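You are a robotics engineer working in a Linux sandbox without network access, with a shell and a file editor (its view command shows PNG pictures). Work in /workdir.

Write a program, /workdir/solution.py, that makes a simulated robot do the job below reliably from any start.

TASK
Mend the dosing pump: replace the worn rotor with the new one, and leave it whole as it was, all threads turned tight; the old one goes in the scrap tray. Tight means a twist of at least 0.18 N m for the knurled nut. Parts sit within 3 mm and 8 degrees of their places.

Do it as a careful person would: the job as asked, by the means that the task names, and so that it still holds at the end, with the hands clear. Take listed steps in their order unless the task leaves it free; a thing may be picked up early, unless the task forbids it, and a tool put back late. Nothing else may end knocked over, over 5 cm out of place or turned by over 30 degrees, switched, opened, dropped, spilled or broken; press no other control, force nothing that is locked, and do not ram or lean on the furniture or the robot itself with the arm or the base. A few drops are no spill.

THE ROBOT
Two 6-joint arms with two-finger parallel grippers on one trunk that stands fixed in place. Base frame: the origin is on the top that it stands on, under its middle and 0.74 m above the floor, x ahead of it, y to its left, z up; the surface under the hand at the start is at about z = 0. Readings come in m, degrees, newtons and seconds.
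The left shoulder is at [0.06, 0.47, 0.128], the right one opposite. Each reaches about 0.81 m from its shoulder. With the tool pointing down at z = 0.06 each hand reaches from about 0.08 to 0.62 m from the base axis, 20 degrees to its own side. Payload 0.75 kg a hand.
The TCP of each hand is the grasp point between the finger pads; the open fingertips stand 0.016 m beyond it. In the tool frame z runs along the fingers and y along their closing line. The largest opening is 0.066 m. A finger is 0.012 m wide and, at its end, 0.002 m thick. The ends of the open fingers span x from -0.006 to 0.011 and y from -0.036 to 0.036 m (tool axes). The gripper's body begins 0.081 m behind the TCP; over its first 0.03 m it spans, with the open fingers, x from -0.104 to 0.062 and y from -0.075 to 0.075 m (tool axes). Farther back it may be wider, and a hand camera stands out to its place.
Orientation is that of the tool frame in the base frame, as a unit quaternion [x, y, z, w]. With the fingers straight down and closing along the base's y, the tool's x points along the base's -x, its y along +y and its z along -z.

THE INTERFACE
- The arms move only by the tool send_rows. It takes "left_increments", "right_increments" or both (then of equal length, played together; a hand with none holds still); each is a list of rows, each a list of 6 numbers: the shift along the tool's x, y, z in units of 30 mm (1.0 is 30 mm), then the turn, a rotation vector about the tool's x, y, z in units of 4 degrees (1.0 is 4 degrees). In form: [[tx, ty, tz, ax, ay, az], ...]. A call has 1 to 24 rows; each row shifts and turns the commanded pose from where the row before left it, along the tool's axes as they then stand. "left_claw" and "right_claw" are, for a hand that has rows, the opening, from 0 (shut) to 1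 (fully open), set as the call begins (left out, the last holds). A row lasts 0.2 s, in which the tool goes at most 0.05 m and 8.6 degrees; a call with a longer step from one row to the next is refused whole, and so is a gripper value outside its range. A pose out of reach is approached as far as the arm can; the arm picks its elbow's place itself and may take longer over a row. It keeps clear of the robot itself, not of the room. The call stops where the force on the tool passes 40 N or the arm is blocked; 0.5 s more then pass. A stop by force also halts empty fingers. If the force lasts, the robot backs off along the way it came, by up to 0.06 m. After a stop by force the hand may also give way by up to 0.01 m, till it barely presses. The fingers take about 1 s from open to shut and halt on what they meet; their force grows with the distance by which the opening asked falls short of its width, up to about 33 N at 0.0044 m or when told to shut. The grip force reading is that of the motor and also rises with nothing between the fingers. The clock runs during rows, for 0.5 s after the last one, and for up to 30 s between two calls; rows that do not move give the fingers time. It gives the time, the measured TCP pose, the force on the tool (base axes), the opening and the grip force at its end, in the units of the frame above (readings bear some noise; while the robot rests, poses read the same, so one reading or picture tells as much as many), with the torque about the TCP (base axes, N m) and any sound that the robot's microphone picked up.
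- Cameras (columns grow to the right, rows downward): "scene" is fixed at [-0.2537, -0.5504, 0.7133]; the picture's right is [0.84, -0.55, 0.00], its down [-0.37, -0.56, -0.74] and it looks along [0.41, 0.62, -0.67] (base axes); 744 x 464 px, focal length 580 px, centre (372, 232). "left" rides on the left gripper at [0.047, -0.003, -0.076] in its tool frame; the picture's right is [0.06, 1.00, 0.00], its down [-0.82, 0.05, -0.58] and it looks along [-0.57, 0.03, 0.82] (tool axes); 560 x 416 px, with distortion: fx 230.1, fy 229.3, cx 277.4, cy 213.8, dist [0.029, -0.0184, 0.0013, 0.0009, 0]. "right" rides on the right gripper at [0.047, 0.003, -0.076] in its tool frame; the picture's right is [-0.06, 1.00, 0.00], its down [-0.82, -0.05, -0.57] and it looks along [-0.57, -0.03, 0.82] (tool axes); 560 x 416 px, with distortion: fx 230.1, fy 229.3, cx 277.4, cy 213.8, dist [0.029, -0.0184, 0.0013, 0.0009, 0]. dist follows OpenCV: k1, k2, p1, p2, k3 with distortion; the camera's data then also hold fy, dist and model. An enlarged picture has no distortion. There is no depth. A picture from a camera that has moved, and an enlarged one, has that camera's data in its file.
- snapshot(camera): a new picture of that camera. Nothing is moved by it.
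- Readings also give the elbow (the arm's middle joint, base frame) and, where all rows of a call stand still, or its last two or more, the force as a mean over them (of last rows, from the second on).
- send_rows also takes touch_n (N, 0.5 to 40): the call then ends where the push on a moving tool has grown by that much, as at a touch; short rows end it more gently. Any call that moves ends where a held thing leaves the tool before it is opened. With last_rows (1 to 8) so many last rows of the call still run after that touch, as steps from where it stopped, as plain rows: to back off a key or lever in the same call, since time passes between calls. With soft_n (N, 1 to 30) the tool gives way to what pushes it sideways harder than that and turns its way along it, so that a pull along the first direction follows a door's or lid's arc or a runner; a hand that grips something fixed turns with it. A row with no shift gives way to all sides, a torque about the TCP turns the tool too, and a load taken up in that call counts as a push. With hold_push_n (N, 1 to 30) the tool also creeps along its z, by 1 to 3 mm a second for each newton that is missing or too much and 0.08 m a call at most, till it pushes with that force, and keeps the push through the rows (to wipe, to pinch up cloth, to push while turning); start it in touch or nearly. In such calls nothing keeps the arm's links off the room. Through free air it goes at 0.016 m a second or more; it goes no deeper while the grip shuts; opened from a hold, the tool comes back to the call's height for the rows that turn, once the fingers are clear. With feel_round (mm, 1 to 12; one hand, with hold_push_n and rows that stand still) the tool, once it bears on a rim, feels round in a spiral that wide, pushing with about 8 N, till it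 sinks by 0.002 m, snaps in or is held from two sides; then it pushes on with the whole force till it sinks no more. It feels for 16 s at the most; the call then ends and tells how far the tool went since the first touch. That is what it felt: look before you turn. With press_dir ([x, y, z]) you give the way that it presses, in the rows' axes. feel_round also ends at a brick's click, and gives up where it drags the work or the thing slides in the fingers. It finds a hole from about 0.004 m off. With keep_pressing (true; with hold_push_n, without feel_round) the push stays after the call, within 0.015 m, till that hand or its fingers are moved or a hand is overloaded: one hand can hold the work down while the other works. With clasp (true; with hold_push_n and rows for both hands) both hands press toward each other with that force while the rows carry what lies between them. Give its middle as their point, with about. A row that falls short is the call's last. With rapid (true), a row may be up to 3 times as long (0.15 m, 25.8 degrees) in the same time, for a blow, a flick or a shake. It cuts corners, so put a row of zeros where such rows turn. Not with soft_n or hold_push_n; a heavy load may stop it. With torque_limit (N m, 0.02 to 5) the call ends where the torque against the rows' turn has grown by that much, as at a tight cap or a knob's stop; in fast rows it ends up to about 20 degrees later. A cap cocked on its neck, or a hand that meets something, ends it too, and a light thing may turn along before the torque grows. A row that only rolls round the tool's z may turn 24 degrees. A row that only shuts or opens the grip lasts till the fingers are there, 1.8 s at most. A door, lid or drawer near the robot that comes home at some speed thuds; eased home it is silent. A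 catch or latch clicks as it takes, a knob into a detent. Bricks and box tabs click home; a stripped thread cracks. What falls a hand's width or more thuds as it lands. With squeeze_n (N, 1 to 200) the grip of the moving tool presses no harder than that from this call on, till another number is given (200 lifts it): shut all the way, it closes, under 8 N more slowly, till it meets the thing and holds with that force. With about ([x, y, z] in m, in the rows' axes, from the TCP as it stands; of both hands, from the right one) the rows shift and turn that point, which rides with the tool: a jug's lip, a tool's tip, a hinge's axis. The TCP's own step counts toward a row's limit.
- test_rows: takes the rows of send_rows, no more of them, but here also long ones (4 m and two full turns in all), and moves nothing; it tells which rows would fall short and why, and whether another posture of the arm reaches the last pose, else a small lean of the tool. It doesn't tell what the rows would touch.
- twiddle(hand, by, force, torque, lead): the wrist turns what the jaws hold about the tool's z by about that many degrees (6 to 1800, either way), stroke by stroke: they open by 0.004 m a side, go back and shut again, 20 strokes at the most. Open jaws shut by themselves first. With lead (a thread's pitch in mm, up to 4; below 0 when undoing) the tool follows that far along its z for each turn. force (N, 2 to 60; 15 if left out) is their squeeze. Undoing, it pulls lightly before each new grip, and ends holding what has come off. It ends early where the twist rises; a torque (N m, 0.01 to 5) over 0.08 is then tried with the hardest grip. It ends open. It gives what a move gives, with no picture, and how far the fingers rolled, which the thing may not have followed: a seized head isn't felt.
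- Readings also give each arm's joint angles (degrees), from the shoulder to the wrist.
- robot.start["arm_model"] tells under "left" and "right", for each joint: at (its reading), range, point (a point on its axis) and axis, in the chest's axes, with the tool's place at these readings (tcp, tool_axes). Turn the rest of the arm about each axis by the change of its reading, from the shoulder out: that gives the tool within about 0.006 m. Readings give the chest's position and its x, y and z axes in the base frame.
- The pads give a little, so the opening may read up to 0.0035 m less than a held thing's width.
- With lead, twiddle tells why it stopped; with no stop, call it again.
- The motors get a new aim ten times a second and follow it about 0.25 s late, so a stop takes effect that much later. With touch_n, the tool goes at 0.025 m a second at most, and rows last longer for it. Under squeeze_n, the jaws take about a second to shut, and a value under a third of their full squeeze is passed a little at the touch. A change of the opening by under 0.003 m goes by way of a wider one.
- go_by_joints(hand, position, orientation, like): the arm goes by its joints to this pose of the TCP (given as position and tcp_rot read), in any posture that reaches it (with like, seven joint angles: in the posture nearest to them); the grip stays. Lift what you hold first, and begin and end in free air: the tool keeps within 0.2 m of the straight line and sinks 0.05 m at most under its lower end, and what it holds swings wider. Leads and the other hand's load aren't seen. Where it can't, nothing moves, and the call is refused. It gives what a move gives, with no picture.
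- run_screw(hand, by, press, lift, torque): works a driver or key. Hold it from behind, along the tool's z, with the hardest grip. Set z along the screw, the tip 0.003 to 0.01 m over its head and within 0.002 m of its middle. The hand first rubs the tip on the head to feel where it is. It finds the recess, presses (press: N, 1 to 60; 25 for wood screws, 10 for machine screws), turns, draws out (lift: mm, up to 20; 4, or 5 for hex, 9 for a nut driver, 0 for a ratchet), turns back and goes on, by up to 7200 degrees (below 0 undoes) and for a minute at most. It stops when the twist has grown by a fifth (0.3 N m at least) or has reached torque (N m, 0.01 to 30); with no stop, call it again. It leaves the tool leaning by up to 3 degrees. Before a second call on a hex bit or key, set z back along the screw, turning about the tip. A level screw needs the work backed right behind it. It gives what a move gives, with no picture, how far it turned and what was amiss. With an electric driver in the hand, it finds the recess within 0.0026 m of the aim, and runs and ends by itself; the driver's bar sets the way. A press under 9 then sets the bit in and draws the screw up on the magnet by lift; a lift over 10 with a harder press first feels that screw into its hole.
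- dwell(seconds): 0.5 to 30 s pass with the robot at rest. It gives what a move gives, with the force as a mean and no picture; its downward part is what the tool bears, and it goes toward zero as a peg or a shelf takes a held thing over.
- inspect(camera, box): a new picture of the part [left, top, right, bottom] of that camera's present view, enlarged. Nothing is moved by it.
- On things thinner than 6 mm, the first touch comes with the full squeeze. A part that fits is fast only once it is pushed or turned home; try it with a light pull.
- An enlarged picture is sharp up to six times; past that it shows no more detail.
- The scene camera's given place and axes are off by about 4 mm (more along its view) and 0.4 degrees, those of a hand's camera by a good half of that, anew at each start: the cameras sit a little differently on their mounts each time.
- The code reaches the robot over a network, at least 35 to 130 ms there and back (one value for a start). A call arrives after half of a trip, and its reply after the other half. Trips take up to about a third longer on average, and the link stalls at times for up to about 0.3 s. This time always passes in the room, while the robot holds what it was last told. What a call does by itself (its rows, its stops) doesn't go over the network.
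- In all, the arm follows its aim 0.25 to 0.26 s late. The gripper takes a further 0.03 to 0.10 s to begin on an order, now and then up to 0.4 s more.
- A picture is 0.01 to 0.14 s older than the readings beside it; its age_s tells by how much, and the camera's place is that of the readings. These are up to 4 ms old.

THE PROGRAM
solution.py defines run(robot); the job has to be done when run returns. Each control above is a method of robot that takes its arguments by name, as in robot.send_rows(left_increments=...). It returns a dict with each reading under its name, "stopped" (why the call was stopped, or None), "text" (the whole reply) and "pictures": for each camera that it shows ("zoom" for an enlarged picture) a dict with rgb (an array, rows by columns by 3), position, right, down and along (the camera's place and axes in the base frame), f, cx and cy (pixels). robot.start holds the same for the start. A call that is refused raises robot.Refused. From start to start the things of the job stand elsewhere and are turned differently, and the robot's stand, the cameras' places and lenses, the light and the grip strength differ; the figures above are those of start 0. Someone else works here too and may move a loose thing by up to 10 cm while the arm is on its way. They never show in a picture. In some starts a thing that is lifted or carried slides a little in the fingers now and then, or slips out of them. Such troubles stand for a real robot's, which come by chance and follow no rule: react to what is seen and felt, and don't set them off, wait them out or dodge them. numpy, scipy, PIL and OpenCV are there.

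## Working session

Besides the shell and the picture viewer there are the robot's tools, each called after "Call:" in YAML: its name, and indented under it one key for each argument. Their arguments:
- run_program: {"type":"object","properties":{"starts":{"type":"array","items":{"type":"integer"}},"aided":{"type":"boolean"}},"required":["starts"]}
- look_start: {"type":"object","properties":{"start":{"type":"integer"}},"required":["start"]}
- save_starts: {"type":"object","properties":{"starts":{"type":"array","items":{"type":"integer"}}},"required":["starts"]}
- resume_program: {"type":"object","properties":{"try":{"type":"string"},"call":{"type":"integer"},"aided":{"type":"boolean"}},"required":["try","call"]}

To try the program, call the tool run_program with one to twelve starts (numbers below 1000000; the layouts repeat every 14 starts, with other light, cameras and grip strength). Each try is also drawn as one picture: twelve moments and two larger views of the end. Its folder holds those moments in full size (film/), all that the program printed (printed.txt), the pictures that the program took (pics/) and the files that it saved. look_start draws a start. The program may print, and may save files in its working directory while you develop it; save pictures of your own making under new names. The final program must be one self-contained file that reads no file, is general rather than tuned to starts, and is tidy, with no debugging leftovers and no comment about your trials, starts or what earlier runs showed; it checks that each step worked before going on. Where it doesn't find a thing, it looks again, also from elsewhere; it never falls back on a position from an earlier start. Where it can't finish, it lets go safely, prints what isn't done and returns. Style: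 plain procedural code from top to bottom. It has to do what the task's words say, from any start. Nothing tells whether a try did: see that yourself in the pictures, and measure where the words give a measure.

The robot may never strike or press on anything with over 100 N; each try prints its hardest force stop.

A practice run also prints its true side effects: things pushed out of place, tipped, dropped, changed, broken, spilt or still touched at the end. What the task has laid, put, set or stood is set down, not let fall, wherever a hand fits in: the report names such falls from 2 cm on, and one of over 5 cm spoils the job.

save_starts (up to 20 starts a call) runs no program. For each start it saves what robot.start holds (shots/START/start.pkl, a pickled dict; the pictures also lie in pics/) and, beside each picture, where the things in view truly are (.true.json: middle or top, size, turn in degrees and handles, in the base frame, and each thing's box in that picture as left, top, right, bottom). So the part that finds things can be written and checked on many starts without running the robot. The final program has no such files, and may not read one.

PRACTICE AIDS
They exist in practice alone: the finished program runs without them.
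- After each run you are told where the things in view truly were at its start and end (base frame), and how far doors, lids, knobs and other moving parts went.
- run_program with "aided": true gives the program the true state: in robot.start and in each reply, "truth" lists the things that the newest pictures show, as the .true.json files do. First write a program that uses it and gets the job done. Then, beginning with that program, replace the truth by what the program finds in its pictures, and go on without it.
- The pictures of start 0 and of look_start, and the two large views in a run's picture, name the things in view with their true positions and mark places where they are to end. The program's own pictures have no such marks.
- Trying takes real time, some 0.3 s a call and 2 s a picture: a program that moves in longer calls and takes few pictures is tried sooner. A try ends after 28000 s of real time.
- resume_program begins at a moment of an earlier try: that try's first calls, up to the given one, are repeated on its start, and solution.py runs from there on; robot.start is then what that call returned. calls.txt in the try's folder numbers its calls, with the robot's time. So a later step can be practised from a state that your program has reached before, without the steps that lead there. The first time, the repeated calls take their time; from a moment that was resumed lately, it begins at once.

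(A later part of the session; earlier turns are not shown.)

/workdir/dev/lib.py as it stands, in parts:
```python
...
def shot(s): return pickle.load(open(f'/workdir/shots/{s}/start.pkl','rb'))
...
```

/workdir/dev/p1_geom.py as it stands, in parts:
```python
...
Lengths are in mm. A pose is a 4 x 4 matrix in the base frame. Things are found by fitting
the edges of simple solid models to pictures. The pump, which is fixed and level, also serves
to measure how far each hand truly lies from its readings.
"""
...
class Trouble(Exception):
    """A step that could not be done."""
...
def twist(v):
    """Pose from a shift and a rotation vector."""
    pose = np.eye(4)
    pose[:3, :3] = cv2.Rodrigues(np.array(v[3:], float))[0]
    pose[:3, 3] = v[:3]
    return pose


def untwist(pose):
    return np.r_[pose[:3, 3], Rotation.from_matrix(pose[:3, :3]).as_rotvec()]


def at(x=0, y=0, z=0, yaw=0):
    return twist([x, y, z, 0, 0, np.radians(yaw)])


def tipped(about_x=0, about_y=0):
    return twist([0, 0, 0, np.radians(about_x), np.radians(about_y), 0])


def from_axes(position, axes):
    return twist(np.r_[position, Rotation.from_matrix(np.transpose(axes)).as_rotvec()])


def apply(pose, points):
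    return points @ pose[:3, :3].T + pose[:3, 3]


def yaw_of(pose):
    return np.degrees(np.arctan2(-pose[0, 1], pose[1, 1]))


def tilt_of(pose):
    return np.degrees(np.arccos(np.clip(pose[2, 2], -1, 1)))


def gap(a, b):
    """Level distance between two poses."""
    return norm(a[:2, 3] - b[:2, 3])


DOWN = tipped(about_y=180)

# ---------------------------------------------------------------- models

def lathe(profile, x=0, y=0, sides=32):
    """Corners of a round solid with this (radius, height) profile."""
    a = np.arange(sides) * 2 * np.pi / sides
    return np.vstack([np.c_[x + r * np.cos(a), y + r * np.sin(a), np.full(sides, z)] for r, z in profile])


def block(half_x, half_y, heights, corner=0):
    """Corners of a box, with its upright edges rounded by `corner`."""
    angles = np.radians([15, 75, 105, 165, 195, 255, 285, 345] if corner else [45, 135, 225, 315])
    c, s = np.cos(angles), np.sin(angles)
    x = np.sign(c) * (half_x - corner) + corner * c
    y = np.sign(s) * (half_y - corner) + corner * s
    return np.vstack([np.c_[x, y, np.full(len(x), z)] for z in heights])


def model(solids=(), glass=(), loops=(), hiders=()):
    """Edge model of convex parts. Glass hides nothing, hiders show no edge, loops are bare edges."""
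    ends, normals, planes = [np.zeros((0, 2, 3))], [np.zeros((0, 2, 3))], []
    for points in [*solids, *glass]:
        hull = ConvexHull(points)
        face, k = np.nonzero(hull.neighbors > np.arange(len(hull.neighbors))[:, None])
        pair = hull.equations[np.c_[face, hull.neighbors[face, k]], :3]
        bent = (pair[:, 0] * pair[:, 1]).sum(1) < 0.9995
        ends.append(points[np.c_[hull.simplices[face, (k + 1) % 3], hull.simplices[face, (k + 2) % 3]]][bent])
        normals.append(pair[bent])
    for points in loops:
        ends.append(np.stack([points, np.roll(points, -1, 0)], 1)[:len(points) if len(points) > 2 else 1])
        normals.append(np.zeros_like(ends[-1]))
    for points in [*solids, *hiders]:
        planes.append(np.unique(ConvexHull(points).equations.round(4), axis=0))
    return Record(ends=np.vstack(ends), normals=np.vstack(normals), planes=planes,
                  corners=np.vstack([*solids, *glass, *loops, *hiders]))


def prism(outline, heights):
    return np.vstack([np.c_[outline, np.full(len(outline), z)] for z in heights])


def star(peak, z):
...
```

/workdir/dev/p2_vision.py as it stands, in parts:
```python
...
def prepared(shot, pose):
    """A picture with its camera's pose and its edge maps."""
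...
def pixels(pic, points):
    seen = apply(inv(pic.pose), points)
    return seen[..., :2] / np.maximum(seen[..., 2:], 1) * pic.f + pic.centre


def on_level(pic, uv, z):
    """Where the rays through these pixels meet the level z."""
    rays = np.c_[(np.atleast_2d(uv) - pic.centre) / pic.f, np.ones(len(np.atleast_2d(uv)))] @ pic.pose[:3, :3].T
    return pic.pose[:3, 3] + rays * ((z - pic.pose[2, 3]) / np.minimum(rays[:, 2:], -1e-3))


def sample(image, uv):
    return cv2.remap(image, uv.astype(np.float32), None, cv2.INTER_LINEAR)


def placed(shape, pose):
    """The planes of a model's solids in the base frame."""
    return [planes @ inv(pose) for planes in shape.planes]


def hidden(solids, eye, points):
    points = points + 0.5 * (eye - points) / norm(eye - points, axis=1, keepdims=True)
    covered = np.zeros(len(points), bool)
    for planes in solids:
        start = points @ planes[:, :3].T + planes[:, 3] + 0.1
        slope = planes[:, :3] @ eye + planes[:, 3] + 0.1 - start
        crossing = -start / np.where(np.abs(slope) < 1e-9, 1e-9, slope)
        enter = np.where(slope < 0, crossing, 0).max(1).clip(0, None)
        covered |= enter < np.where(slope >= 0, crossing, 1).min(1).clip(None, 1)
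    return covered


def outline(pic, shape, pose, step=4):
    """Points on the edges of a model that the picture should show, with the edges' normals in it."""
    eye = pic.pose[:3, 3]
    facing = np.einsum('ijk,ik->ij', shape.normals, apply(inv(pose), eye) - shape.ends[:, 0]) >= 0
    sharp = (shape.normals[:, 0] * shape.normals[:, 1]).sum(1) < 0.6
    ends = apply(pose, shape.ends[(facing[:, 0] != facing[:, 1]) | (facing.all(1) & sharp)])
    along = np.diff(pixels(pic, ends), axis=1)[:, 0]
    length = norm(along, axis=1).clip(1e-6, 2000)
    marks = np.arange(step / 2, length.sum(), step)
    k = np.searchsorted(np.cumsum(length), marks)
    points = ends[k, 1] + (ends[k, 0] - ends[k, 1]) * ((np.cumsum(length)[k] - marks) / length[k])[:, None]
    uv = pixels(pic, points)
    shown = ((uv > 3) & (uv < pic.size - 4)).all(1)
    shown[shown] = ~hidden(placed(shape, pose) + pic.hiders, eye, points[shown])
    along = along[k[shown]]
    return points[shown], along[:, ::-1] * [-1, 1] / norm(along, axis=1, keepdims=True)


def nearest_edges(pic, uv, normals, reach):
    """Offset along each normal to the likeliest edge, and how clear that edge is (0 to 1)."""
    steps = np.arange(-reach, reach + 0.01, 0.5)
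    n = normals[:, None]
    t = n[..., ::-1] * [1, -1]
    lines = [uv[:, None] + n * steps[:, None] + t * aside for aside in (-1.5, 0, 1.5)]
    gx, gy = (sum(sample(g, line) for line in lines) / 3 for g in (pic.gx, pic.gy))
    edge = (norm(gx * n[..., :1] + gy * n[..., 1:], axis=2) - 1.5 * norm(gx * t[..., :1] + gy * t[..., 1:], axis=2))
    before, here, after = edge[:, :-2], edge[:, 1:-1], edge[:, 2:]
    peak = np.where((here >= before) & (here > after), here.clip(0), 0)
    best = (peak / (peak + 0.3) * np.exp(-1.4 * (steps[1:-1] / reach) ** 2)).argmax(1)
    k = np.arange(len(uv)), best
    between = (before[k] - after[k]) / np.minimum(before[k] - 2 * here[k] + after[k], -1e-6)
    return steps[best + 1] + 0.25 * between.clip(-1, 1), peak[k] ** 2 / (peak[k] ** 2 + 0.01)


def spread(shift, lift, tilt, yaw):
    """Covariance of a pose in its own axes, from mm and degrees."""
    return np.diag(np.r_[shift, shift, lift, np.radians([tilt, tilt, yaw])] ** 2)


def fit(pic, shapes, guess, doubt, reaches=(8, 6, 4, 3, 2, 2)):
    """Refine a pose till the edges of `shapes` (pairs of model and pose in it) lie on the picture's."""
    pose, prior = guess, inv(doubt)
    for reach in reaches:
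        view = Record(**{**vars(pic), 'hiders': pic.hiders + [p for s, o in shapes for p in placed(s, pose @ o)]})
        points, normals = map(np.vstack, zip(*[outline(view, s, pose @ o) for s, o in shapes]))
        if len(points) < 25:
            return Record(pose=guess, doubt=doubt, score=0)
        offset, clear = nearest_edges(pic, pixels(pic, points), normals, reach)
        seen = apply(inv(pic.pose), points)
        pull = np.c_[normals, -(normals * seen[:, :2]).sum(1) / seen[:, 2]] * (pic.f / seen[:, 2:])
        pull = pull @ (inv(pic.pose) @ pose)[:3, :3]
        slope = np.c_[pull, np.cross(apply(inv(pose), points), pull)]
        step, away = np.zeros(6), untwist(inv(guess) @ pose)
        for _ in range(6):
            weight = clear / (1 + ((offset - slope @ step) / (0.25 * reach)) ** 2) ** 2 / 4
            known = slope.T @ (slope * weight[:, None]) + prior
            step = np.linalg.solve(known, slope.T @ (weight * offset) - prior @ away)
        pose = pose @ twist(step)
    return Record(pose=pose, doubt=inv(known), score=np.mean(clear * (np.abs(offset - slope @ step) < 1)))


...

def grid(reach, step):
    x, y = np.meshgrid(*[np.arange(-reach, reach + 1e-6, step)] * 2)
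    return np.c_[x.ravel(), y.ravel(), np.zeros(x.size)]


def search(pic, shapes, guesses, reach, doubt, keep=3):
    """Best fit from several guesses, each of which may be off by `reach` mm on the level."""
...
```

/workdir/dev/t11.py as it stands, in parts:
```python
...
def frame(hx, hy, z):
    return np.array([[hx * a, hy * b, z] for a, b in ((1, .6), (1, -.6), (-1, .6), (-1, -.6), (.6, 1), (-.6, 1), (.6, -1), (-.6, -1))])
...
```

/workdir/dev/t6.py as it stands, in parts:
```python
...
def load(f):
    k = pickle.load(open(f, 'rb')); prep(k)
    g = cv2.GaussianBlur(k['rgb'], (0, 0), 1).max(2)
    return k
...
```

```bash
cd /workdir/dev; mkdir -p old; cp p[0-9]_*.py dbg.py old/; python3 - <<'E'
s=open('p1_geom.py').read()
head,rest=s.split("# ---------------------------------------------------------------- models")
head=head.replace('''the edges of simple solid models to pictures. The pump, which is fixed and level, also serves
to measure how far each hand truly lies from its readings.''','''the edges of simple solid models to pictures. The pump, which stands level on the bench, also
serves to measure how far each hand truly lies from its readings.''')
head=head.replace('''def gap(a, b):''','''def levelled(pose, z=None):
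    return at(*pose[:2, 3], pose[2, 3] if z is None else z, yaw_of(pose))


def gap(a, b):''')
body='''# ---------------------------------------------------------------- models

def lathe(profile, x=0, y=0, sides=32):
    """Corners of a round solid with this (radius, height) profile."""
    a = np.arange(sides) * 2 * np.pi / sides
    return np.vstack([np.c_[x + r * np.cos(a), y + r * np.sin(a), np.full(sides, z)] for r, z in profile])


def prism(plan, heights):
    return np.vstack([np.c_[plan, np.full(len(plan), z)] for z in heights])


def block(half_x, half_y, heights, corner=0):
    """Corners of a box, with its upright edges rounded by `corner`."""
    angles = np.radians([15, 75, 105, 165, 195, 255, 285, 345] if corner else [45, 135, 225, 315])
    way = np.c_[np.cos(angles), np.sin(angles)]
    return prism(np.sign(way) * [half_x - corner, half_y - corner] + corner * way, heights)


def filled(low, high, step):
    """Points that fill a box."""
    sides = [np.linspace(a, b, int((b - a) / step + 1.5)) for a, b in zip(low, high)]
    return np.stack(np.meshgrid(*sides), -1).reshape(-1, 3)


def grid(reach, step):
    return filled([-reach, -reach, 0], [reach, reach, 0], step)


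def planes_of(solids):
    return [np.unique(ConvexHull(points).equations.round(4), axis=0) for points in solids]


def placed(solids, pose):
    return [planes @ inv(pose) for planes in solids]


def room(solids, points):
    """How far each point at least stays from the solids; below 0 inside one."""
    return np.min([(points @ planes[:, :3].T + planes[:, 3]).max(1) for planes in solids], axis=0)


def model(solids=(), glass=(), loops=(), hiders=()):
    """Edge model of convex parts. Glass hides nothing, hiders show no edge, loops are bare edges."""
    ends, normals = [], []
    for points in [*solids, *glass]:
        hull = ConvexHull(points)
        face, k = np.nonzero(hull.neighbors > np.arange(len(hull.neighbors))[:, None])
        pair = hull.equations[np.c_[face, hull.neighbors[face, k]], :3]
        bent = (pair[:, 0] * pair[:, 1]).sum(1) < 0.9995
        ends.append(points[np.c_[hull.simplices[face, (k + 1) % 3], hull.simplices[face, (k + 2) % 3]]][bent])
        normals.append(pair[bent])
    for points in loops:
        ends.append(np.stack([points, np.roll(points, -1, 0)], 1)[:len(points) if len(points) > 2 else 1])
        normals.append(np.zeros_like(ends[-1]))
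    return Record(ends=np.vstack(ends), normals=np.vstack(normals), opaque=planes_of([*solids, *hiders]),
                  bulk=planes_of([*solids, *glass, *hiders]), corners=np.vstack([*solids, *glass, *loops, *hiders]))


def pump_model():
    solids = [np.vstack([block(56, 46, [4, 62], 3), block(54, 44, [64.8], 3)]),
              lathe([(36.85, 64), (36.85, 84)], sides=48)]
    loops = [block(85, 60, [4]), lathe([(31, 84)], sides=48)]
    for side in (-1, 1):
        solids.append(lathe([(8.9, 64), (8.9, 84)], x=side * 46))
        solids.append(lathe([(3, 84), (3, 99), (1.8, 100)], x=side * 46, sides=20))
        for profile in ([(5.75, 20), (5.75, 45.9)], [(4, 45.9), (4, 53.5), (3.2, 59)]):
            solids.append(apply(at(side * 20, 0, 75.5) @ tipped(about_x=90), lathe(profile, sides=24)))
        loops += [lathe([(3.2, 5.5)], side * 73.2, y, 16) for y in (-47, 47)]
    return model(solids, loops=loops, hiders=[block(84.5, 59.5, [0, 3.5])])


def rotor_model():
    corner = np.array([[19.6, 4], [18.9, 5.75], [17.3, 6.5], [8.1, 8]])
    plate = np.vstack([corner * signs for signs in ([1, 1], [-1, 1], [-1, -1], [1, -1])])
    handle = np.vstack([block(10.55, 5.7, [15.8, 30.7]), block(9.95, 5.1, [31.3])])
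    rollers = [lathe([(5.8, 2), (5.8, 13.8)], x, sides=24) for x in (-16, 16)]
    return model([block(8.1, 8.1, [0, 15.85]), prism(plate, [0, 2]), prism(plate, [13.8, 15.8]), handle, *rollers])


def nut_model():
    rims = [lathe([(r, z)], sides=24) for r, z in ((13, 20), (13, 30), (11.55, 31.5))]
    for rim in rims:
        rim[1::2, :2] *= 1 - 1 / rim[0, 0]
    return model([lathe([(6.9, 0), (6.9, 20)])], loops=rims,
                 hiders=[lathe([(11.9, 20.1), (11.9, 30), (10.45, 31.4)], sides=24)])


def cover_model():
    return model(glass=[block(57, 38, [0, 4]), lathe([(19.85, 4.5), (19.85, 19.5)])],
                 loops=[lathe([(3.55, 2.4)], x, sides=16) for x in (-46, 46)])


def tray_model(half, height):
    wall = block(3, half - 3, [0, height]) + [half - 3.5, 0, 0]
    return model(loops=[block(half, half, [z], 10) for z in (0.5, height)],
                 hiders=[apply(at(yaw=yaw), wall) for yaw in (0, 90, 180, 270)])


def leaflet_model():
    return model([np.array([[x, y, z] for x in (-210, 210) for y, z in ((-96.5, 0), (96.5, 0), (52, 265))])])


def finger_corners(opening, back, margin=0):
    """Both fingers in the tool frame, from their tips to `back` mm behind the tips."""
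    tip = np.array([[-1, 0, 15.5], [8.8, 0, 15.5], [8.8, 1.5, 15.5], [-1, 1.5, 15.5]])
    flare = np.array([[-0.344, 0.089, -1], [0.21, 0.089, -1], [0.21, 0.403, -1], [-0.344, 0.403, -1]])
    tip = tip + margin * np.array([[-1, -1, 1], [1, -1, 1], [1, 1, 1], [-1, 1, 1]])
    corners = np.vstack([tip, tip + back * flare]) + [0, opening / 2, 0]
    return [corners, corners * [1, -1, 1]]


GRIPPER_BODY = [filled([-28, -75, -115], [28, 75, -72], 15), filled([-108, -28, -160], [62, 28, -78], 18),
                filled([-35, -35, -240], [35, 35, -160], 24)]
TRUNK = planes_of([lathe([(46, 0), (46, 35), (28, 75)], sides=12),
                   apply(at(30) @ tipped(about_y=-18), lathe([(17, 60), (20, 800)], sides=8))])
ARM_FOOT = lathe([(110, 0), (110, 15), (60, 110)], sides=12)

STUD_X, STUD_TOP, SHAFT_TOP = 46, 100, 80
ROTOR_SEAT, COVER_SEAT, NUT_SEAT, NUT_FREE, PITCH = 66, 84, 88, 94, 1
TRAY_FLOOR = 4


# ---------------------------------------------------------------- the things of the job

def like(*colour):
    """A tint that answers to this colour, however bright."""
    hue = np.diff(np.log(colour))
    return lambda logs: 2.5 * np.exp(-4 * ((np.diff(logs) - hue) ** 2).sum(-1) / (hue ** 2).sum())


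def dark(logs):
    return -1.7 * logs.mean(-1)


def bright(logs):
    return 2.5 * logs.mean(-1)


def bluish(logs):
    return 6 * (logs[..., 2] - logs[..., 0])


def box_probes(half_x, half_y, z, inset, outset, pose=at()):
    """Pairs of points just inside and just outside a level rectangle."""
    shares = (-0.8, -0.3, 0.3, 0.8)
    return [apply(pose, np.array([point for side in (-1, 1) for share in shares for point in (
        (side * (half_x + by), share * half_y, z), (share * half_x, side * (half_y + by), z))])) for by in (-inset, outset)]


def knob_probes(z, *places):
    return [np.vstack([lathe([(radius, z)], x, sides=10) for x in places]) for radius in (9, 21)]


def grips(height, *sides):
    """Ways to hold a part from above: (yaws, opening to come with, width when held), the best first."""
    return [Record(pose=at(z=height, yaw=yaw) @ DOWN, open=opening, width=width, rank=rank)
            for rank, (yaws, opening, width) in enumerate(sides) for yaw in yaws]


def thing(name, shape, tint, probes, step, symmetry, turns, enough=0.45, ways=(), on=None, pose=None):
    """A thing of the job. Its pose is given on the pump or hand that it is `on`, else in the base frame.

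    It is sought every `step` mm and over `symmetry` degrees for a place where its tint is stronger at
    the inner probes than at the outer ones. There, its edges are fitted from each of `turns` on.
    """
    return Record(name=name, shape=shape, tint=tint, probes=probes, step=step, symmetry=symmetry, turns=turns,
                  enough=enough, grips=ways, on=on, pose=pose)


def list_things(cell):
    near = (-6, -3, 0, 3, 6)
    cell.pump = thing('pump', pump_model(), dark, knob_probes(NUT_SEAT + 26, -STUD_X, STUD_X), 4, 180,
                      np.add.outer([0, 180], near).ravel(), 0.4)
    face = at(0, -22.25, 132.5) @ tipped(about_x=60.7)
    cell.leaflet = thing('leaflet', leaflet_model(), bright, box_probes(210, 152, 0, 12, 14, face), 12, 360, near, 0.6)
    cell.scrap = thing('scrap tray', tray_model(74.5, 29), like(210, 72, 68), box_probes(75, 75, 15, 14, 18), 8, 90, near)
    cell.spares = thing('spares tray', tray_model(99.5, 13), like(235, 195, 62), box_probes(100, 100, 7, 12, 14), 8, 90, near)
    rotor = dict(shape=rotor_model(), probes=box_probes(16, 6, 18, 4, 14), step=4, symmetry=180, turns=(-14, -7, 0, 7, 14),
                 enough=0.4, ways=grips(34, ((0, 180), 30, 11), ((90, 270), 40, 20.5)))
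    cell.new = thing('new rotor', tint=like(70, 115, 205), **rotor)
    cell.worn = thing('worn rotor', tint=like(150, 115, 80), on=cell.pump, pose=at(z=ROTOR_SEAT), **rotor)
    cell.cover = thing('cover', cover_model(), bluish, box_probes(57, 38, 3, 6, 6), 4, 180, near, 0.4,
                       grips(22, ((90, 270), 56, 39), ((0, 180), 56, 39)), cell.pump, at(z=COVER_SEAT))
    cell.nuts = [thing('nut', nut_model(), dark, knob_probes(26, 0), 4, 20, range(-15, 15, 4), 0.45,
                       grips(28, (range(0, 360, 30), 40, 25)), cell.pump, at(x, 0, NUT_SEAT)) for x in (STUD_X, -STUD_X)]
    cell.parts = [cell.new, cell.worn, cell.cover, *cell.nuts]
    cell.things = [cell.pump, cell.leaflet, cell.scrap, cell.spares, *cell.parts]


def pose_of(thing):
    return thing.pose if thing.on is None else thing.on.pose @ thing.pose


def set_pose(thing, pose, on):
    thing.on, thing.pose = on, pose if on is None else inv(on.pose) @ pose


def corners_of(thing):
    return apply(pose_of(thing), thing.shape.corners)


def known(cell, but=()):
    return [t for t in cell.things if t.pose is not None and all(t is not other for other in but)]
'''
open('p1_geom.py','w').write(head+body)

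s=open('p2_vision.py').read()
s=s.replace('''def placed(shape, pose):
    """The planes of a model's solids in the base frame."""
    return [planes @ inv(pose) for planes in shape.planes]


''','')
s=s.replace('''def grid(reach, step):
    x, y = np.meshgrid(*[np.arange(-reach, reach + 1e-6, step)] * 2)
    return np.c_[x.ravel(), y.ravel(), np.zeros(x.size)]


''','')
a=s.index('def outline('); b=s.index('def nearest_edges')
s=s[:a]+'''def outline(pic, shape, pose, step=4):
    """Points on a model's edges that should show in the picture, their normals in it, and their share of all."""
    eye = pic.pose[:3, 3]
    facing = np.einsum('ijk,ik->ij', shape.normals, apply(inv(pose), eye) - shape.ends[:, 0]) >= 0
    sharp = (shape.normals[:, 0] * shape.normals[:, 1]).sum(1) < 0.6
    ends = apply(pose, shape.ends[(facing[:, 0] != facing[:, 1]) | (facing.all(1) & sharp)])
    along = np.diff(pixels(pic, ends), axis=1)[:, 0]
    length = norm(along, axis=1).clip(1e-6, 2000)
    marks = np.arange(step / 2, length.sum(), step)
    k = np.searchsorted(np.cumsum(length), marks)
    points = ends[k, 1] + (ends[k, 0] - ends[k, 1]) * ((np.cumsum(length)[k] - marks) / length[k])[:, None]
    uv = pixels(pic, points)
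    bare = ~hidden(placed(shape.opaque, pose), eye, points)
    shown = bare & ((uv > 3) & (uv < pic.size - 4)).all(1)
    shown[shown] = ~hidden(pic.hiders, eye, points[shown])
    along = along[k[shown]]
    return points[shown], along[:, ::-1] * [-1, 1] / norm(along, axis=1, keepdims=True), shown.sum() / max(bare.sum(), 1)


'''+s[b:]
a=s.index('def fit(')
s=s[:a]+'''def fit(pic, shape, guess, doubt):
    """Refine a pose till the model's edges lie on the picture's. The score is the share of them that do."""
    pose, prior = guess, inv(doubt)
    for reach in (8, 6, 4, 3, 2, 2):
        points, normals, share = outline(pic, shape, pose)
        if len(points) < 25:
            return Record(pose=guess, doubt=doubt, score=0, share=0)
        offset, clear = nearest_edges(pic, pixels(pic, points), normals, reach)
        seen = apply(inv(pic.pose), points)
        pull = np.c_[normals, -(normals * seen[:, :2]).sum(1) / seen[:, 2]] * (pic.f / seen[:, 2:])
        pull = pull @ (inv(pic.pose) @ pose)[:3, :3]
        slope = np.c_[pull, np.cross(apply(inv(pose), points), pull)]
        step, away = np.zeros(6), untwist(inv(guess) @ pose)
        for _ in range(6):
            weight = clear / (1 + ((offset - slope @ step) / (0.25 * reach)) ** 2) ** 2 / 4
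            certainty = slope.T @ (slope * weight[:, None]) + prior
            step = np.linalg.solve(certainty, slope.T @ (weight * offset) - prior @ away)
        pose = pose @ twist(step)
    return Record(pose=pose, doubt=inv(certainty), score=np.mean(clear * (np.abs(offset - slope @ step) < 1)), share=share)


def slide(pic, shape, guess, shifts):
    """The shift of a pose (in base axes) at which its edges agree best with the picture."""
    points, normals, _ = outline(pic, shape, guess, 7)
    if len(points) < 12:
        return 0, guess
    grain = sample(pic.grain, pixels(pic, points + shifts[:, None]))
    wanted = np.c_[normals[:, 0] ** 2 - normals[:, 1] ** 2, 2 * normals[:, 0] * normals[:, 1]]
    scores = np.einsum('ijk,jk->i', grain, wanted) / len(points)
    return scores.max(), at(*shifts[scores.argmax()]) @ guess


def search(pic, shape, guesses, reach, doubt, keep=3):
    """Best fit from several guesses, each of which may be off by `reach` mm on the level."""
    hiders = [planes for planes in pic.hiders if hidden([planes], pic.pose[:3, 3], surroundings(shape, guesses[0], reach)).any()]
    pic = Record(**{**vars(pic), 'hiders': hiders})
    step = max(2.5 * norm(guesses[0][:3, 3] - pic.pose[:3, 3]) / pic.f, reach / 30)
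    tries = sorted((slide(pic, shape, guess, grid(reach, step)) for guess in guesses), key=lambda t: -t[0])
    starts = [guesses[0]] + [pose for _, pose in tries[:keep]]
    return max((fit(pic, shape, pose, doubt) for pose in starts), key=lambda found: found.score * min(found.share / 0.3, 1))


def surroundings(shape, pose, reach):
    """Points that fill the space in and round a model."""
    low, high = shape.corners.min(0) - [reach, reach, 0], shape.corners.max(0) + [reach, reach, 0]
    return apply(pose, filled(low, high, max(high - low) / 14))


def likely_places(pic, thing, middle, reach):
    """Up to four places round `middle` where the picture shows the thing's tint in the thing's form."""
    inner = thing.probes[0]
    tint = cv2.GaussianBlur(thing.tint(np.log(pic.rgb + 8)).astype(np.float32), (0, 0), 1)
    uv = np.dstack(np.meshgrid(*[np.arange(1.5, n, 4) for n in pic.size]))
    behind = hidden(pic.hiders, pic.pose[:3, 3], on_level(pic, uv.reshape(-1, 2), middle[2] + inner[:, 2].mean()))
    tint[cv2.resize(behind.reshape(uv.shape[:2]).astype(np.uint8), tint.shape[::-1]) > 0] = np.nan
    spots = middle + grid(reach, max(thing.step, reach / 88))
    scored = []
    for yaw in np.arange(0, thing.symmetry, np.degrees(thing.step / norm(inner[:, :2], axis=1).max())):
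        inside, outside = (sample(tint, pixels(pic, apply(at(yaw=yaw), p) + spots[:, None]), np.nan) for p in thing.probes)
        score = np.nan_to_num(np.tanh(inside - outside)).mean(1)
        scored += [(score[k], at(*spots[k], yaw)) for k in np.argsort(-score)[:60]]
    scored.sort(key=lambda t: -t[0])
    places = []
    for score, pose in scored:
        if len(places) < 4 and score > max(0.25, 0.7 * scored[0][0]) and all(gap(pose, p) > 5 * thing.step for p in places):
            places.append(pose)
    return places


def camera_pose(shot):
    return from_axes(np.array(shot['position']) * 1000, [shot['right'], shot['down'], shot['along']])
'''
s=s.replace('''def sample(image, uv):
    return cv2.remap(image, uv.astype(np.float32), None, cv2.INTER_LINEAR)''','''def sample(image, uv, beyond=0):
    return cv2.remap(image, uv.astype(np.float32), None, cv2.INTER_LINEAR, borderValue=beyond)''')
s=s.replace('''    rays = np.c_[(np.atleast_2d(uv) - pic.centre) / pic.f, np.ones(len(np.atleast_2d(uv)))] @ pic.pose[:3, :3].T''','''    rays = np.c_[(uv - pic.centre) / pic.f, np.ones(len(uv))] @ pic.pose[:3, :3].T''')
s=s.replace('''def hidden(solids, eye, points):
''','''def hidden(solids, eye, points):
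    """Which points have one of the solids between them and the eye."""
''')
open('p2_vision.py','w').write(s)
E
cat > p3_arm.py <<'E'


# ---------------------------------------------------------------- the arms

JOINTS = [0, 1, 3, 4, 5, 6]
DEAD_BAND = np.radians([0.18, 0.85, 0.3, 0.12, 0.22, 0.18])
FULL_OPENING, FULL_SQUEEZE, LIGHT_SQUEEZE = 66, 200, 14
WRIST_RANGE = 145


def new_hand(cell, name):
    """A hand's state. Its error is six joint offsets and a shift; its pose is where the tool truly is."""
    start = cell.robot.start
    arm, chest = start['arm_model'][name], np.array(start['chest position'])
    axes = np.array(arm['axis'])[JOINTS]
    hand = Record(cell=cell, name=name, zero=np.radians(arm['at'])[JOINTS], limits=np.radians(arm['range'])[JOINTS],
                  points=(np.array(arm['point'])[JOINTS] + chest) * 1000, axes=axes / norm(axes, axis=1, keepdims=True),
                  tool=from_axes((arm['tcp'] + chest) * 1000, arm['tool_axes']),
                  error=np.zeros(9), doubt=np.diag(np.r_[np.radians([3] * 6), 8, 8, 8] ** 2),
                  measured_at=None, part=None, grip=None)
    note(hand, start)
    hand.aim = hand.q
    hand.foot = at(*hand.points[0, :2])
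    hand.lens = prepared(start['pictures'][name], None)
    hand.mount = inv(hand.pose) @ camera_pose(start['pictures'][name])
    return hand


def forward(hand, q):
    """Tool pose, Jacobian and the joints' places at these joint angles."""
    pose, axes, points = np.eye(4), [], []
    for axis, point, angle in zip(hand.axes, hand.points, q - hand.zero):
        axes.append(pose[:3, :3] @ axis)
        points.append(apply(pose, point))
        link = twist(np.r_[point, axis * angle])
        link[:3, 3] -= link[:3, :3] @ point
        pose = pose @ link
    pose = pose @ hand.tool
    return pose, np.vstack([np.cross(axes, pose[:3, 3] - np.array(points)).T, np.transpose(axes)]), points


def solve(hand, pose, q):
    """Joint angles near q for this pose, or None."""
    scale = np.r_[[1 / 300] * 3, 1, 1, 1]
    for _ in range(25):
        here, slope, _ = forward(hand, q)
        miss = np.r_[pose[:3, 3] - here[:3, 3], untwist(pose @ inv(here))[3:]] * scale
        if norm(miss) < 1e-5:
            return q
        step = np.linalg.lstsq(slope * scale[:, None], miss, rcond=1e-4)[0]
        q = q + step * min(1, 0.4 / np.abs(step).max())
    return None


def note(hand, reply):
    """Take over the readings of a reply."""
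    pose = twist(np.r_[np.array(reply[hand.name + '_position']) * 1000,
                       Rotation.from_quat(reply[hand.name + '_tcp_rot']).as_rotvec()])
    q = np.radians(reply[hand.name + '_joint angles'])[JOINTS]
    finer = solve(hand, pose, q)
    hand.q = q if finer is None else finer
    hand.pose = tool_pose(hand, hand.q)
    hand.opening = reply[hand.name + '_opening'] * 1000
    hand.twist = reply[hand.name + '_moment'][2]


def tool_pose(hand, q):
    """Where the tool truly is at these readings."""
    return at(*hand.error[6:]) @ forward(hand, q + hand.error[:6])[0]


def bearing(hand, pose):
    """The direction from an arm's foot to a pose; at this yaw, the wrist is in the middle of its range."""
    return np.degrees(np.arctan2(*(pose[:2, 3] - hand.foot[:2, 3])[::-1]))


def posture(hand, pose, near=None):
    """The readings at which the tool truly has this pose, or None if it is out of reach."""
    if near is None:
        way = bearing(hand, pose)
        turns = np.array([way - bearing(hand, hand.tool), (yaw_of(pose) - way + 180) % 360 - 180]) * np.sign(hand.axes[[0, 5], 2])
        near = np.radians([np.degrees(hand.zero[0]) + turns[0], 15, 85, 0, 80, turns[1]])
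    q = solve(hand, at(*-hand.error[6:]) @ pose, near + hand.error[:6])
    if q is None:
        return None
    q = (q - hand.error[:6] + np.pi) % (2 * np.pi) - np.pi
    spare = np.radians([3, 3, 12, 3, 3, 3])
    return q if (q > hand.limits[:, 0] + spare).all() and (q < hand.limits[:, 1] - spare).all() else None


def send(hand, rows, **options):
    """Play rows and tell whether they were stopped. Raises Trouble if the held part has left the fingers."""
    reply = hand.cell.robot.send_rows(**{hand.name + '_increments': np.array(rows, float).tolist()}, **options)
    note(hand, reply)
    if reply['stopped']:
        hand.aim = hand.q
    if hand.part is not None and hand.opening < 0.5 * hand.grip.width:
        part = let_go(hand)
        part.lost = True
        raise Trouble(f'the {part.name} has left the fingers')
    return bool(reply['stopped'])


def let_go(hand, on=None):
    part, hand.part = hand.part, None
    set_pose(part, pose_of(part), on)
    return part


def rows_between(hand, aims):
    poses = [forward(hand, q)[0] for q in aims]
    return [untwist(inv(a) @ b) / np.r_[[30] * 3, [np.radians(4)] * 3] for a, b in zip(poses, poses[1:])]


def drive(hand, path, **options):
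    """Play a list of joint readings, and tell whether it was stopped.

    Friction holds each joint anywhere within a dead band round its aim. So each aim leads by that
    band, on the side that the joint moves to.
    """
    for first in range(0, len(path), 24):
        was, slack = hand.q, np.clip(hand.aim - hand.q, -DEAD_BAND, DEAD_BAND)
        aims = [was + slack]
        for q in path[first:first + 24]:
            slack = np.where(np.abs(q - was) > np.radians(0.04), DEAD_BAND * np.sign(q - was), slack)
            aims.append(q + slack)
            was = q
        if send(hand, rows_between(hand, aims), **options):
            return True
        hand.aim = hand.q + np.clip(aims[-1] - hand.q, -DEAD_BAND, DEAD_BAND)
    return False


def line(hand, start, goal, step):
    """Joint readings along a straight line from the readings `start` to the goal, or None."""
    end = posture(hand, goal)
    if end is None:
        return None
    origin, turn = tool_pose(hand, start)[:3, 3], np.degrees(np.abs(end - start))
    count = int(max(norm(goal[:3, 3] - origin) / step, turn[5] / 7, (turn[0] + turn[5]) / 6.5, turn[3:5].sum() / 4)) + 1
    path = []
    for share in np.arange(1, count + 1) / count:
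        near = start + share * (end - start)
        pose = tool_pose(hand, near)
        pose[:3, 3] = origin + share * (goal[:3, 3] - origin)
        q = posture(hand, pose, near)
        path.append(near if q is None else q)
    return path


def move(hand, goal, step=22, **options):
    """Go straight to the goal in rows of `step` mm, and tell whether the hand was stopped."""
    path = line(hand, hand.q, goal, step)
    if path is None:
        raise Trouble(f'a pose is out of the reach of the {hand.name} hand')
    return drive(hand, path, **options)


def settle(hand, goal, within=0.8, tries=4):
    """Nudge the tool till it stands at the goal."""
    for _ in range(tries):
        miss = untwist(inv(goal) @ hand.pose)
        if norm(miss[:2]) < within and abs(miss[2]) < 1 + within and np.degrees(norm(miss[3:])) < 0.4 + within:
            return
        move(hand, goal, step=8)


def set_claw(hand, width, squeeze=FULL_SQUEEZE, then=()):
    """Set the fingers, with the aim back where the hand stands lest the joints creep on; then play more rows."""
    rows = rows_between(hand, [hand.aim, hand.q]) + [[0] * 6] * (2 if width and len(then) else 4) + list(then)
    hand.aim = hand.q
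    return send(hand, rows, squeeze_n=squeeze, **{hand.name + '_claw': float(min(width / FULL_OPENING, 1))})


def wrist_angle(hand):
    """The wrist's roll in degrees, clockwise as seen from above."""
    return -np.degrees(hand.q[5]) * np.sign(hand.axes[5, 2])


def roll(hand, degrees, width=None, squeeze=FULL_SQUEEZE):
    """Turn the wrist alone, after setting the fingers if a width is given. Gives how far it turned."""
    before, count = wrist_angle(hand), int(abs(degrees) / 22) + 1
    rows = [[0, 0, 0, 0, 0, degrees / count / 4]] * count
    send(hand, rows) if width is None else set_claw(hand, width, squeeze, rows)
    hand.aim = np.r_[hand.aim[:5], hand.q[5]]
    return wrist_angle(hand) - before


def arm_solids(hand):
    """Rough solids round an arm as it stands."""
    ball = lathe([(30, -40), (50, 0), (30, 40)], sides=8)
    joints = forward(hand, hand.q + hand.error[:6])[2]
    links = [np.vstack([joints[a] + ball, joints[b] + ball]) for a, b in ((1, 2), (2, 4))]
    return planes_of(links + [apply(hand.pose, part) for part in GRIPPER_BODY + finger_corners(hand.opening, 75, 5)])


def fixed_solids(cell):
    return TRUNK + planes_of([apply(hand.foot, ARM_FOOT) for hand in cell.hands])


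# ---------------------------------------------------------------- getting about

def obstacles(cell, but=()):
    return fixed_solids(cell) + [s for t in known(cell, but) for s in placed(t.shape.bulk, pose_of(t))]


def clearance(solids, tool, opening, margin, load=None):
    """The room to spare round a gripper at this pose, if its fingers and load are to keep `margin`."""
    slim = [side for back in range(0, 70, 6) for side in finger_corners(opening, back)]
    if load is not None:
        slim.append(apply(load.pose, surroundings(load.shape, at(), 0)))
    return min(room(solids, apply(tool, np.vstack(slim))).min() - margin,
               room(solids, apply(tool, np.vstack(GRIPPER_BODY))).min() - 12)


def raised(pose, z):
    return at(z=max(z - pose[2, 3], 0)) @ pose


def parking(hand):
    return at(220, 0, 300) @ hand.foot @ DOWN


def travel(hand, goal):
    """Go up, across and down to the goal, by the lowest way that is clear. The other hand makes way first."""
    for other in hand.cell.hands:
        if other is not hand and gap(other.pose, parking(other)) > 80 and gap(goal, parking(hand)) > 80:
            travel(other, parking(other))
    solids, routes = obstacles(hand.cell, [hand.part]), []
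    for z in (60, 85, 110, 135, 150, 165, 200, 250, 300):
        up = raised(hand.pose, z)
        start = posture(hand, up, hand.q) if z > hand.pose[2, 3] else hand.q
        path = None if start is None else line(hand, start, raised(goal, z), 20)
        if path is not None:
            spare = min(clearance(solids, tool_pose(hand, q), hand.opening, 12, hand.part) for q in path)
            routes.append((round(spare), -z))
            if spare > 0:
                break
    if not routes:
        raise Trouble(f'a pose is out of the reach of the {hand.name} hand')
    z = -max(routes)[1]
    for pose, step in ((raised(hand.pose, z), 12), (raised(goal, z), 22), (goal, 12)):
        if norm(untwist(inv(pose) @ hand.pose) * [1, 1, 1, 57, 57, 57]) > 4 and move(hand, pose, step):
            raise Trouble(f'the {hand.name} hand was stopped on its way')
E
cat > p4_find.py <<'E'


# ---------------------------------------------------------------- finding things

def look(cell, hand, points, thing=None, margin=12):
    """An enlarged picture of these points from a hand's camera, or with no hand from the scene camera.

    It comes with the solids that may hide the thing looked for.
    """
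    lens = cell.scene if hand is None else Record(**{**vars(hand.lens), 'pose': hand.pose @ hand.mount})
    uv = pixels(lens, points).clip(0, lens.size)
    half = lens.size / 2 * np.clip(((np.ptp(uv, axis=0) + 2 * margin) / lens.size).max(), 1 / 5, 1)
    middle = ((uv.min(0) + uv.max(0)) / 2).clip(half, lens.size - half)
    reply = cell.robot.inspect(camera='scene' if hand is None else hand.name,
                               box=[int(round(v)) for v in (*(middle - half), *(middle + half))])
    pic = prepared(reply['pictures']['zoom'], lens.pose)
    pic.hiders = fixed_solids(cell) + [s for t in known(cell, [thing]) for s in placed(t.shape.opaque, pose_of(t))]
    for arm in cell.hands:
        pic.hiders += placed(planes_of(finger_corners(arm.opening, 75, 1)), arm.pose) if arm is hand else arm_solids(arm)
    return pic


def measure_mount(hand):
    """Find where the camera sits on the hand from the outline of the fingers."""
    fingers = finger_corners(hand.opening, 30)
    shape = model(loops=[corners[list(edge)] for corners in fingers for edge in ((0, 1), (1, 2), (0, 4), (2, 6))])
    pic = look(hand.cell, hand, apply(hand.pose, np.vstack(finger_corners(hand.opening, 15))), margin=15)
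    pic.hiders = []
    found = search(pic, shape, [hand.pose @ at(z=z) for z in (0, -5, -2.5, 2.5, 5)], 8, spread(4, 4, 0.15, 0.25))
    if found.score > 0.6:
        hand.mount = inv(found.pose) @ pic.pose
    return found.score > 0.6


def measure_hand(hand, nudged=0.05):
    """Correct the hand's error, and the place of a pump that may have been nudged so far, from a picture of the pump.

    Gives whether the pump was found, or None if too little of it is in view to tell.
    """
    pump, tool, first = hand.cell.pump, hand.pose, hand.measured_at is None
    drift = np.radians(0.06) + (0 if first else 0.004 * np.abs(hand.q - hand.measured_at))
    doubt = hand.doubt + np.diag(np.r_[drift * np.ones(6), 0.3, 0.3, 0.3] ** 2)
    slope = np.c_[forward(hand, hand.q + hand.error[:6])[1], np.eye(6, 3)]
    slope[:3] += np.cross(slope[3:].T, pump.pose[:3, 3] - tool[:3, 3]).T
    slope = -np.kron(np.eye(2), pump.pose[:3, :3].T) @ slope
    own, pump_doubt = slope @ doubt @ slope.T, spread(nudged, 0, 0, nudged)
    pic = look(hand.cell, hand, corners_of(pump), pump, 40 if first else 8)
    if first:
        guesses = [pump.pose @ at(z=70) @ tipped(a, b) @ at(z=-70, yaw=yaw + flip)
                   for a in (-5, -2, 2, 5) for b in (-5, -2, 2, 5) for yaw in (-6, -2, 2, 6) for flip in (0,)]
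        found = search(pic, pump.shape, guesses, 45, spread(20, 20, 4, 4), keep=8)
    elif outline(pic, pump.shape, pump.pose)[2] < 0.3:
        return None
    else:
        found = search(pic, pump.shape, [pump.pose], 8, own + pump_doubt, keep=1)
    if found.score < pump.enough:
        return False
    slid = pump_doubt @ inv(own + pump_doubt) @ untwist(inv(pump.pose) @ found.pose)
    pump.pose = pump.pose @ at(slid[0], slid[1], 0, np.degrees(slid[5]))
    for _ in range(4):
        miss = untwist(inv(pump.pose) @ hand.pose @ inv(tool) @ found.pose)
        hand.error = hand.error + doubt @ slope.T @ np.linalg.solve(own, miss)
        hand.pose = tool_pose(hand, hand.q)
    gain = doubt @ slope.T @ inv(own + pump_doubt)
    hand.doubt = doubt - gain @ (own + pump_doubt - found.doubt) @ gain.T
    hand.measured_at = hand.q
    return True


def calibrate(hand):
    """Before its first work, a hand looks at its own fingers and at the pump."""
    if hand.measured_at is not None:
        return
    pump, side, mounted = hand.cell.pump, np.sign(hand.foot[1, 3]), False
    set_claw(hand, FULL_OPENING)
    for x, y in ((-10, 0), (-10, 50), (-10, 100), (30, 70), (-10, 140), (20, 180)):
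        view = at(max(pump.pose[0, 3] + x, 110), pump.pose[1, 3] + side * y, 215) @ DOWN
        if gap(view, hand.foot) < 505:
            travel(hand, view)
            mounted = mounted or measure_mount(hand)
            if mounted and measure_hand(hand):
                return
    raise Trouble(f'the {hand.name} hand does not see the pump')


def nearest_hand(cell, pose):
    return min(cell.hands, key=lambda hand: gap(hand.foot, pose))


def lookouts(cell, middle, reach):
    """Yields the cameras (a hand, or None for the scene camera) as the hands go to places to look from."""
    yield None
    for x, y, yaw in ((0, 0.25, 0), (0, -0.25, 0), (0, 0.7, 0), (0, -0.7, 0), (0.4, 0.45, -45), (0.4, -0.45, 45), (-0.3, 0, 0)):
        spot = middle[:2] + reach * np.array([x, y])
        view = at(max(spot[0], 110 if abs(spot[1]) < 150 else 40), spot[1], 290 if reach > 200 else 200, yaw) @ DOWN
        hand = nearest_hand(cell, view)
        if posture(hand, view) is not None:
            if cell.pump.pose is not None:
                calibrate(hand)
            travel(hand, view)
            yield hand
            yield None


def find(cell, thing, middle=(110, 0), reach=350):
    """Look for a thing that stands on the bench or in a tray, till it is found. Gives whether it was."""
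    middle = np.r_[middle, TRAY_FLOOR / 2 if thing.grips else 0]
    for hand in lookouts(cell, middle, reach):
        rough = hand is not None and hand.measured_at is None
        doubt = spread(20, 20, 4, 5) if rough else spread(10, 3, 0.6, 5)
        finds = []
        for place in likely_places(look(cell, hand, middle + grid(reach, reach), thing), thing, middle, reach):
            pic = look(cell, hand, apply(place, thing.shape.corners), thing)
            finds.append(search(pic, thing.shape, [place @ at(yaw=yaw) for yaw in thing.turns], 3 * thing.step, doubt, keep=4))
        finds = [found for found in finds if found.score > thing.enough and found.share > 0.4]
        if finds:
            pose = max(finds, key=lambda found: found.score).pose
            set_pose(thing, levelled(pose, floor_at(cell, pose) if thing.grips else 0), None)
            thing.lost = False
            return True
    return False


def floor_at(cell, pose):
    """The height of what a part at this place stands on."""
    for tray in (cell.scrap, cell.spares):
        if tray.pose is not None and np.abs((inv(tray.pose) @ pose)[:2, 3]).max() < tray.shape.corners.max():
            return TRAY_FLOOR
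    return 0


def sight(hand, part, reach, doubt):
    """The pose at which a hand's camera sees a part that is about where it was thought to be, or None."""
    pose = pose_of(part)
    turns = part.turns if reach > 5 or part.symmetry < 90 else [0]
    found = search(look(hand.cell, hand, corners_of(part), part, 15 + 2 * reach), part.shape,
                   [pose @ at(yaw=yaw) for yaw in sorted(turns, key=abs)], reach, doubt)
    return found.pose if found.score > part.enough else None


def survey(cell):
    for hand in cell.hands:
        if move(hand, parking(hand)):
            raise Trouble(f'the {hand.name} hand was stopped on its way')
    fitted = {id(part): part.pose for part in cell.parts}
    for part in cell.parts:
        part.pose = None
    find(cell, cell.leaflet)
    if not find(cell, cell.pump):
        raise Trouble('the pump is not to be seen')
    for part in cell.parts:
        part.pose = fitted[id(part)]
    find(cell, cell.spares)
    for thing in (cell.scrap, cell.new):
        if not find(cell, thing):
            raise Trouble(f'the {thing.name} is not to be seen')
E
cat > p5_handle.py <<'E'


# ---------------------------------------------------------------- planning

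def ease(hand, part, pose, grip, solids):
    """The room to spare, up to 8 mm, if this hand holds the part at this pose; below 0 if it cannot."""
    tool = pose @ grip.pose
    if gap(tool, hand.foot) > 560:
        return -np.inf
    q = posture(hand, tool)
    if q is None or abs(np.degrees(q[5])) > WRIST_RANGE or posture(hand, raised(tool, max(tool[2, 3] + 50, 150)), q) is None:
        return -np.inf
    return min(clearance(solids, tool, grip.open, 1), 8)


def ways_to_hold(cell, part):
    """The hands and grips that can take the part where it is, or the one that holds it, the best first."""
    for hand in cell.hands:
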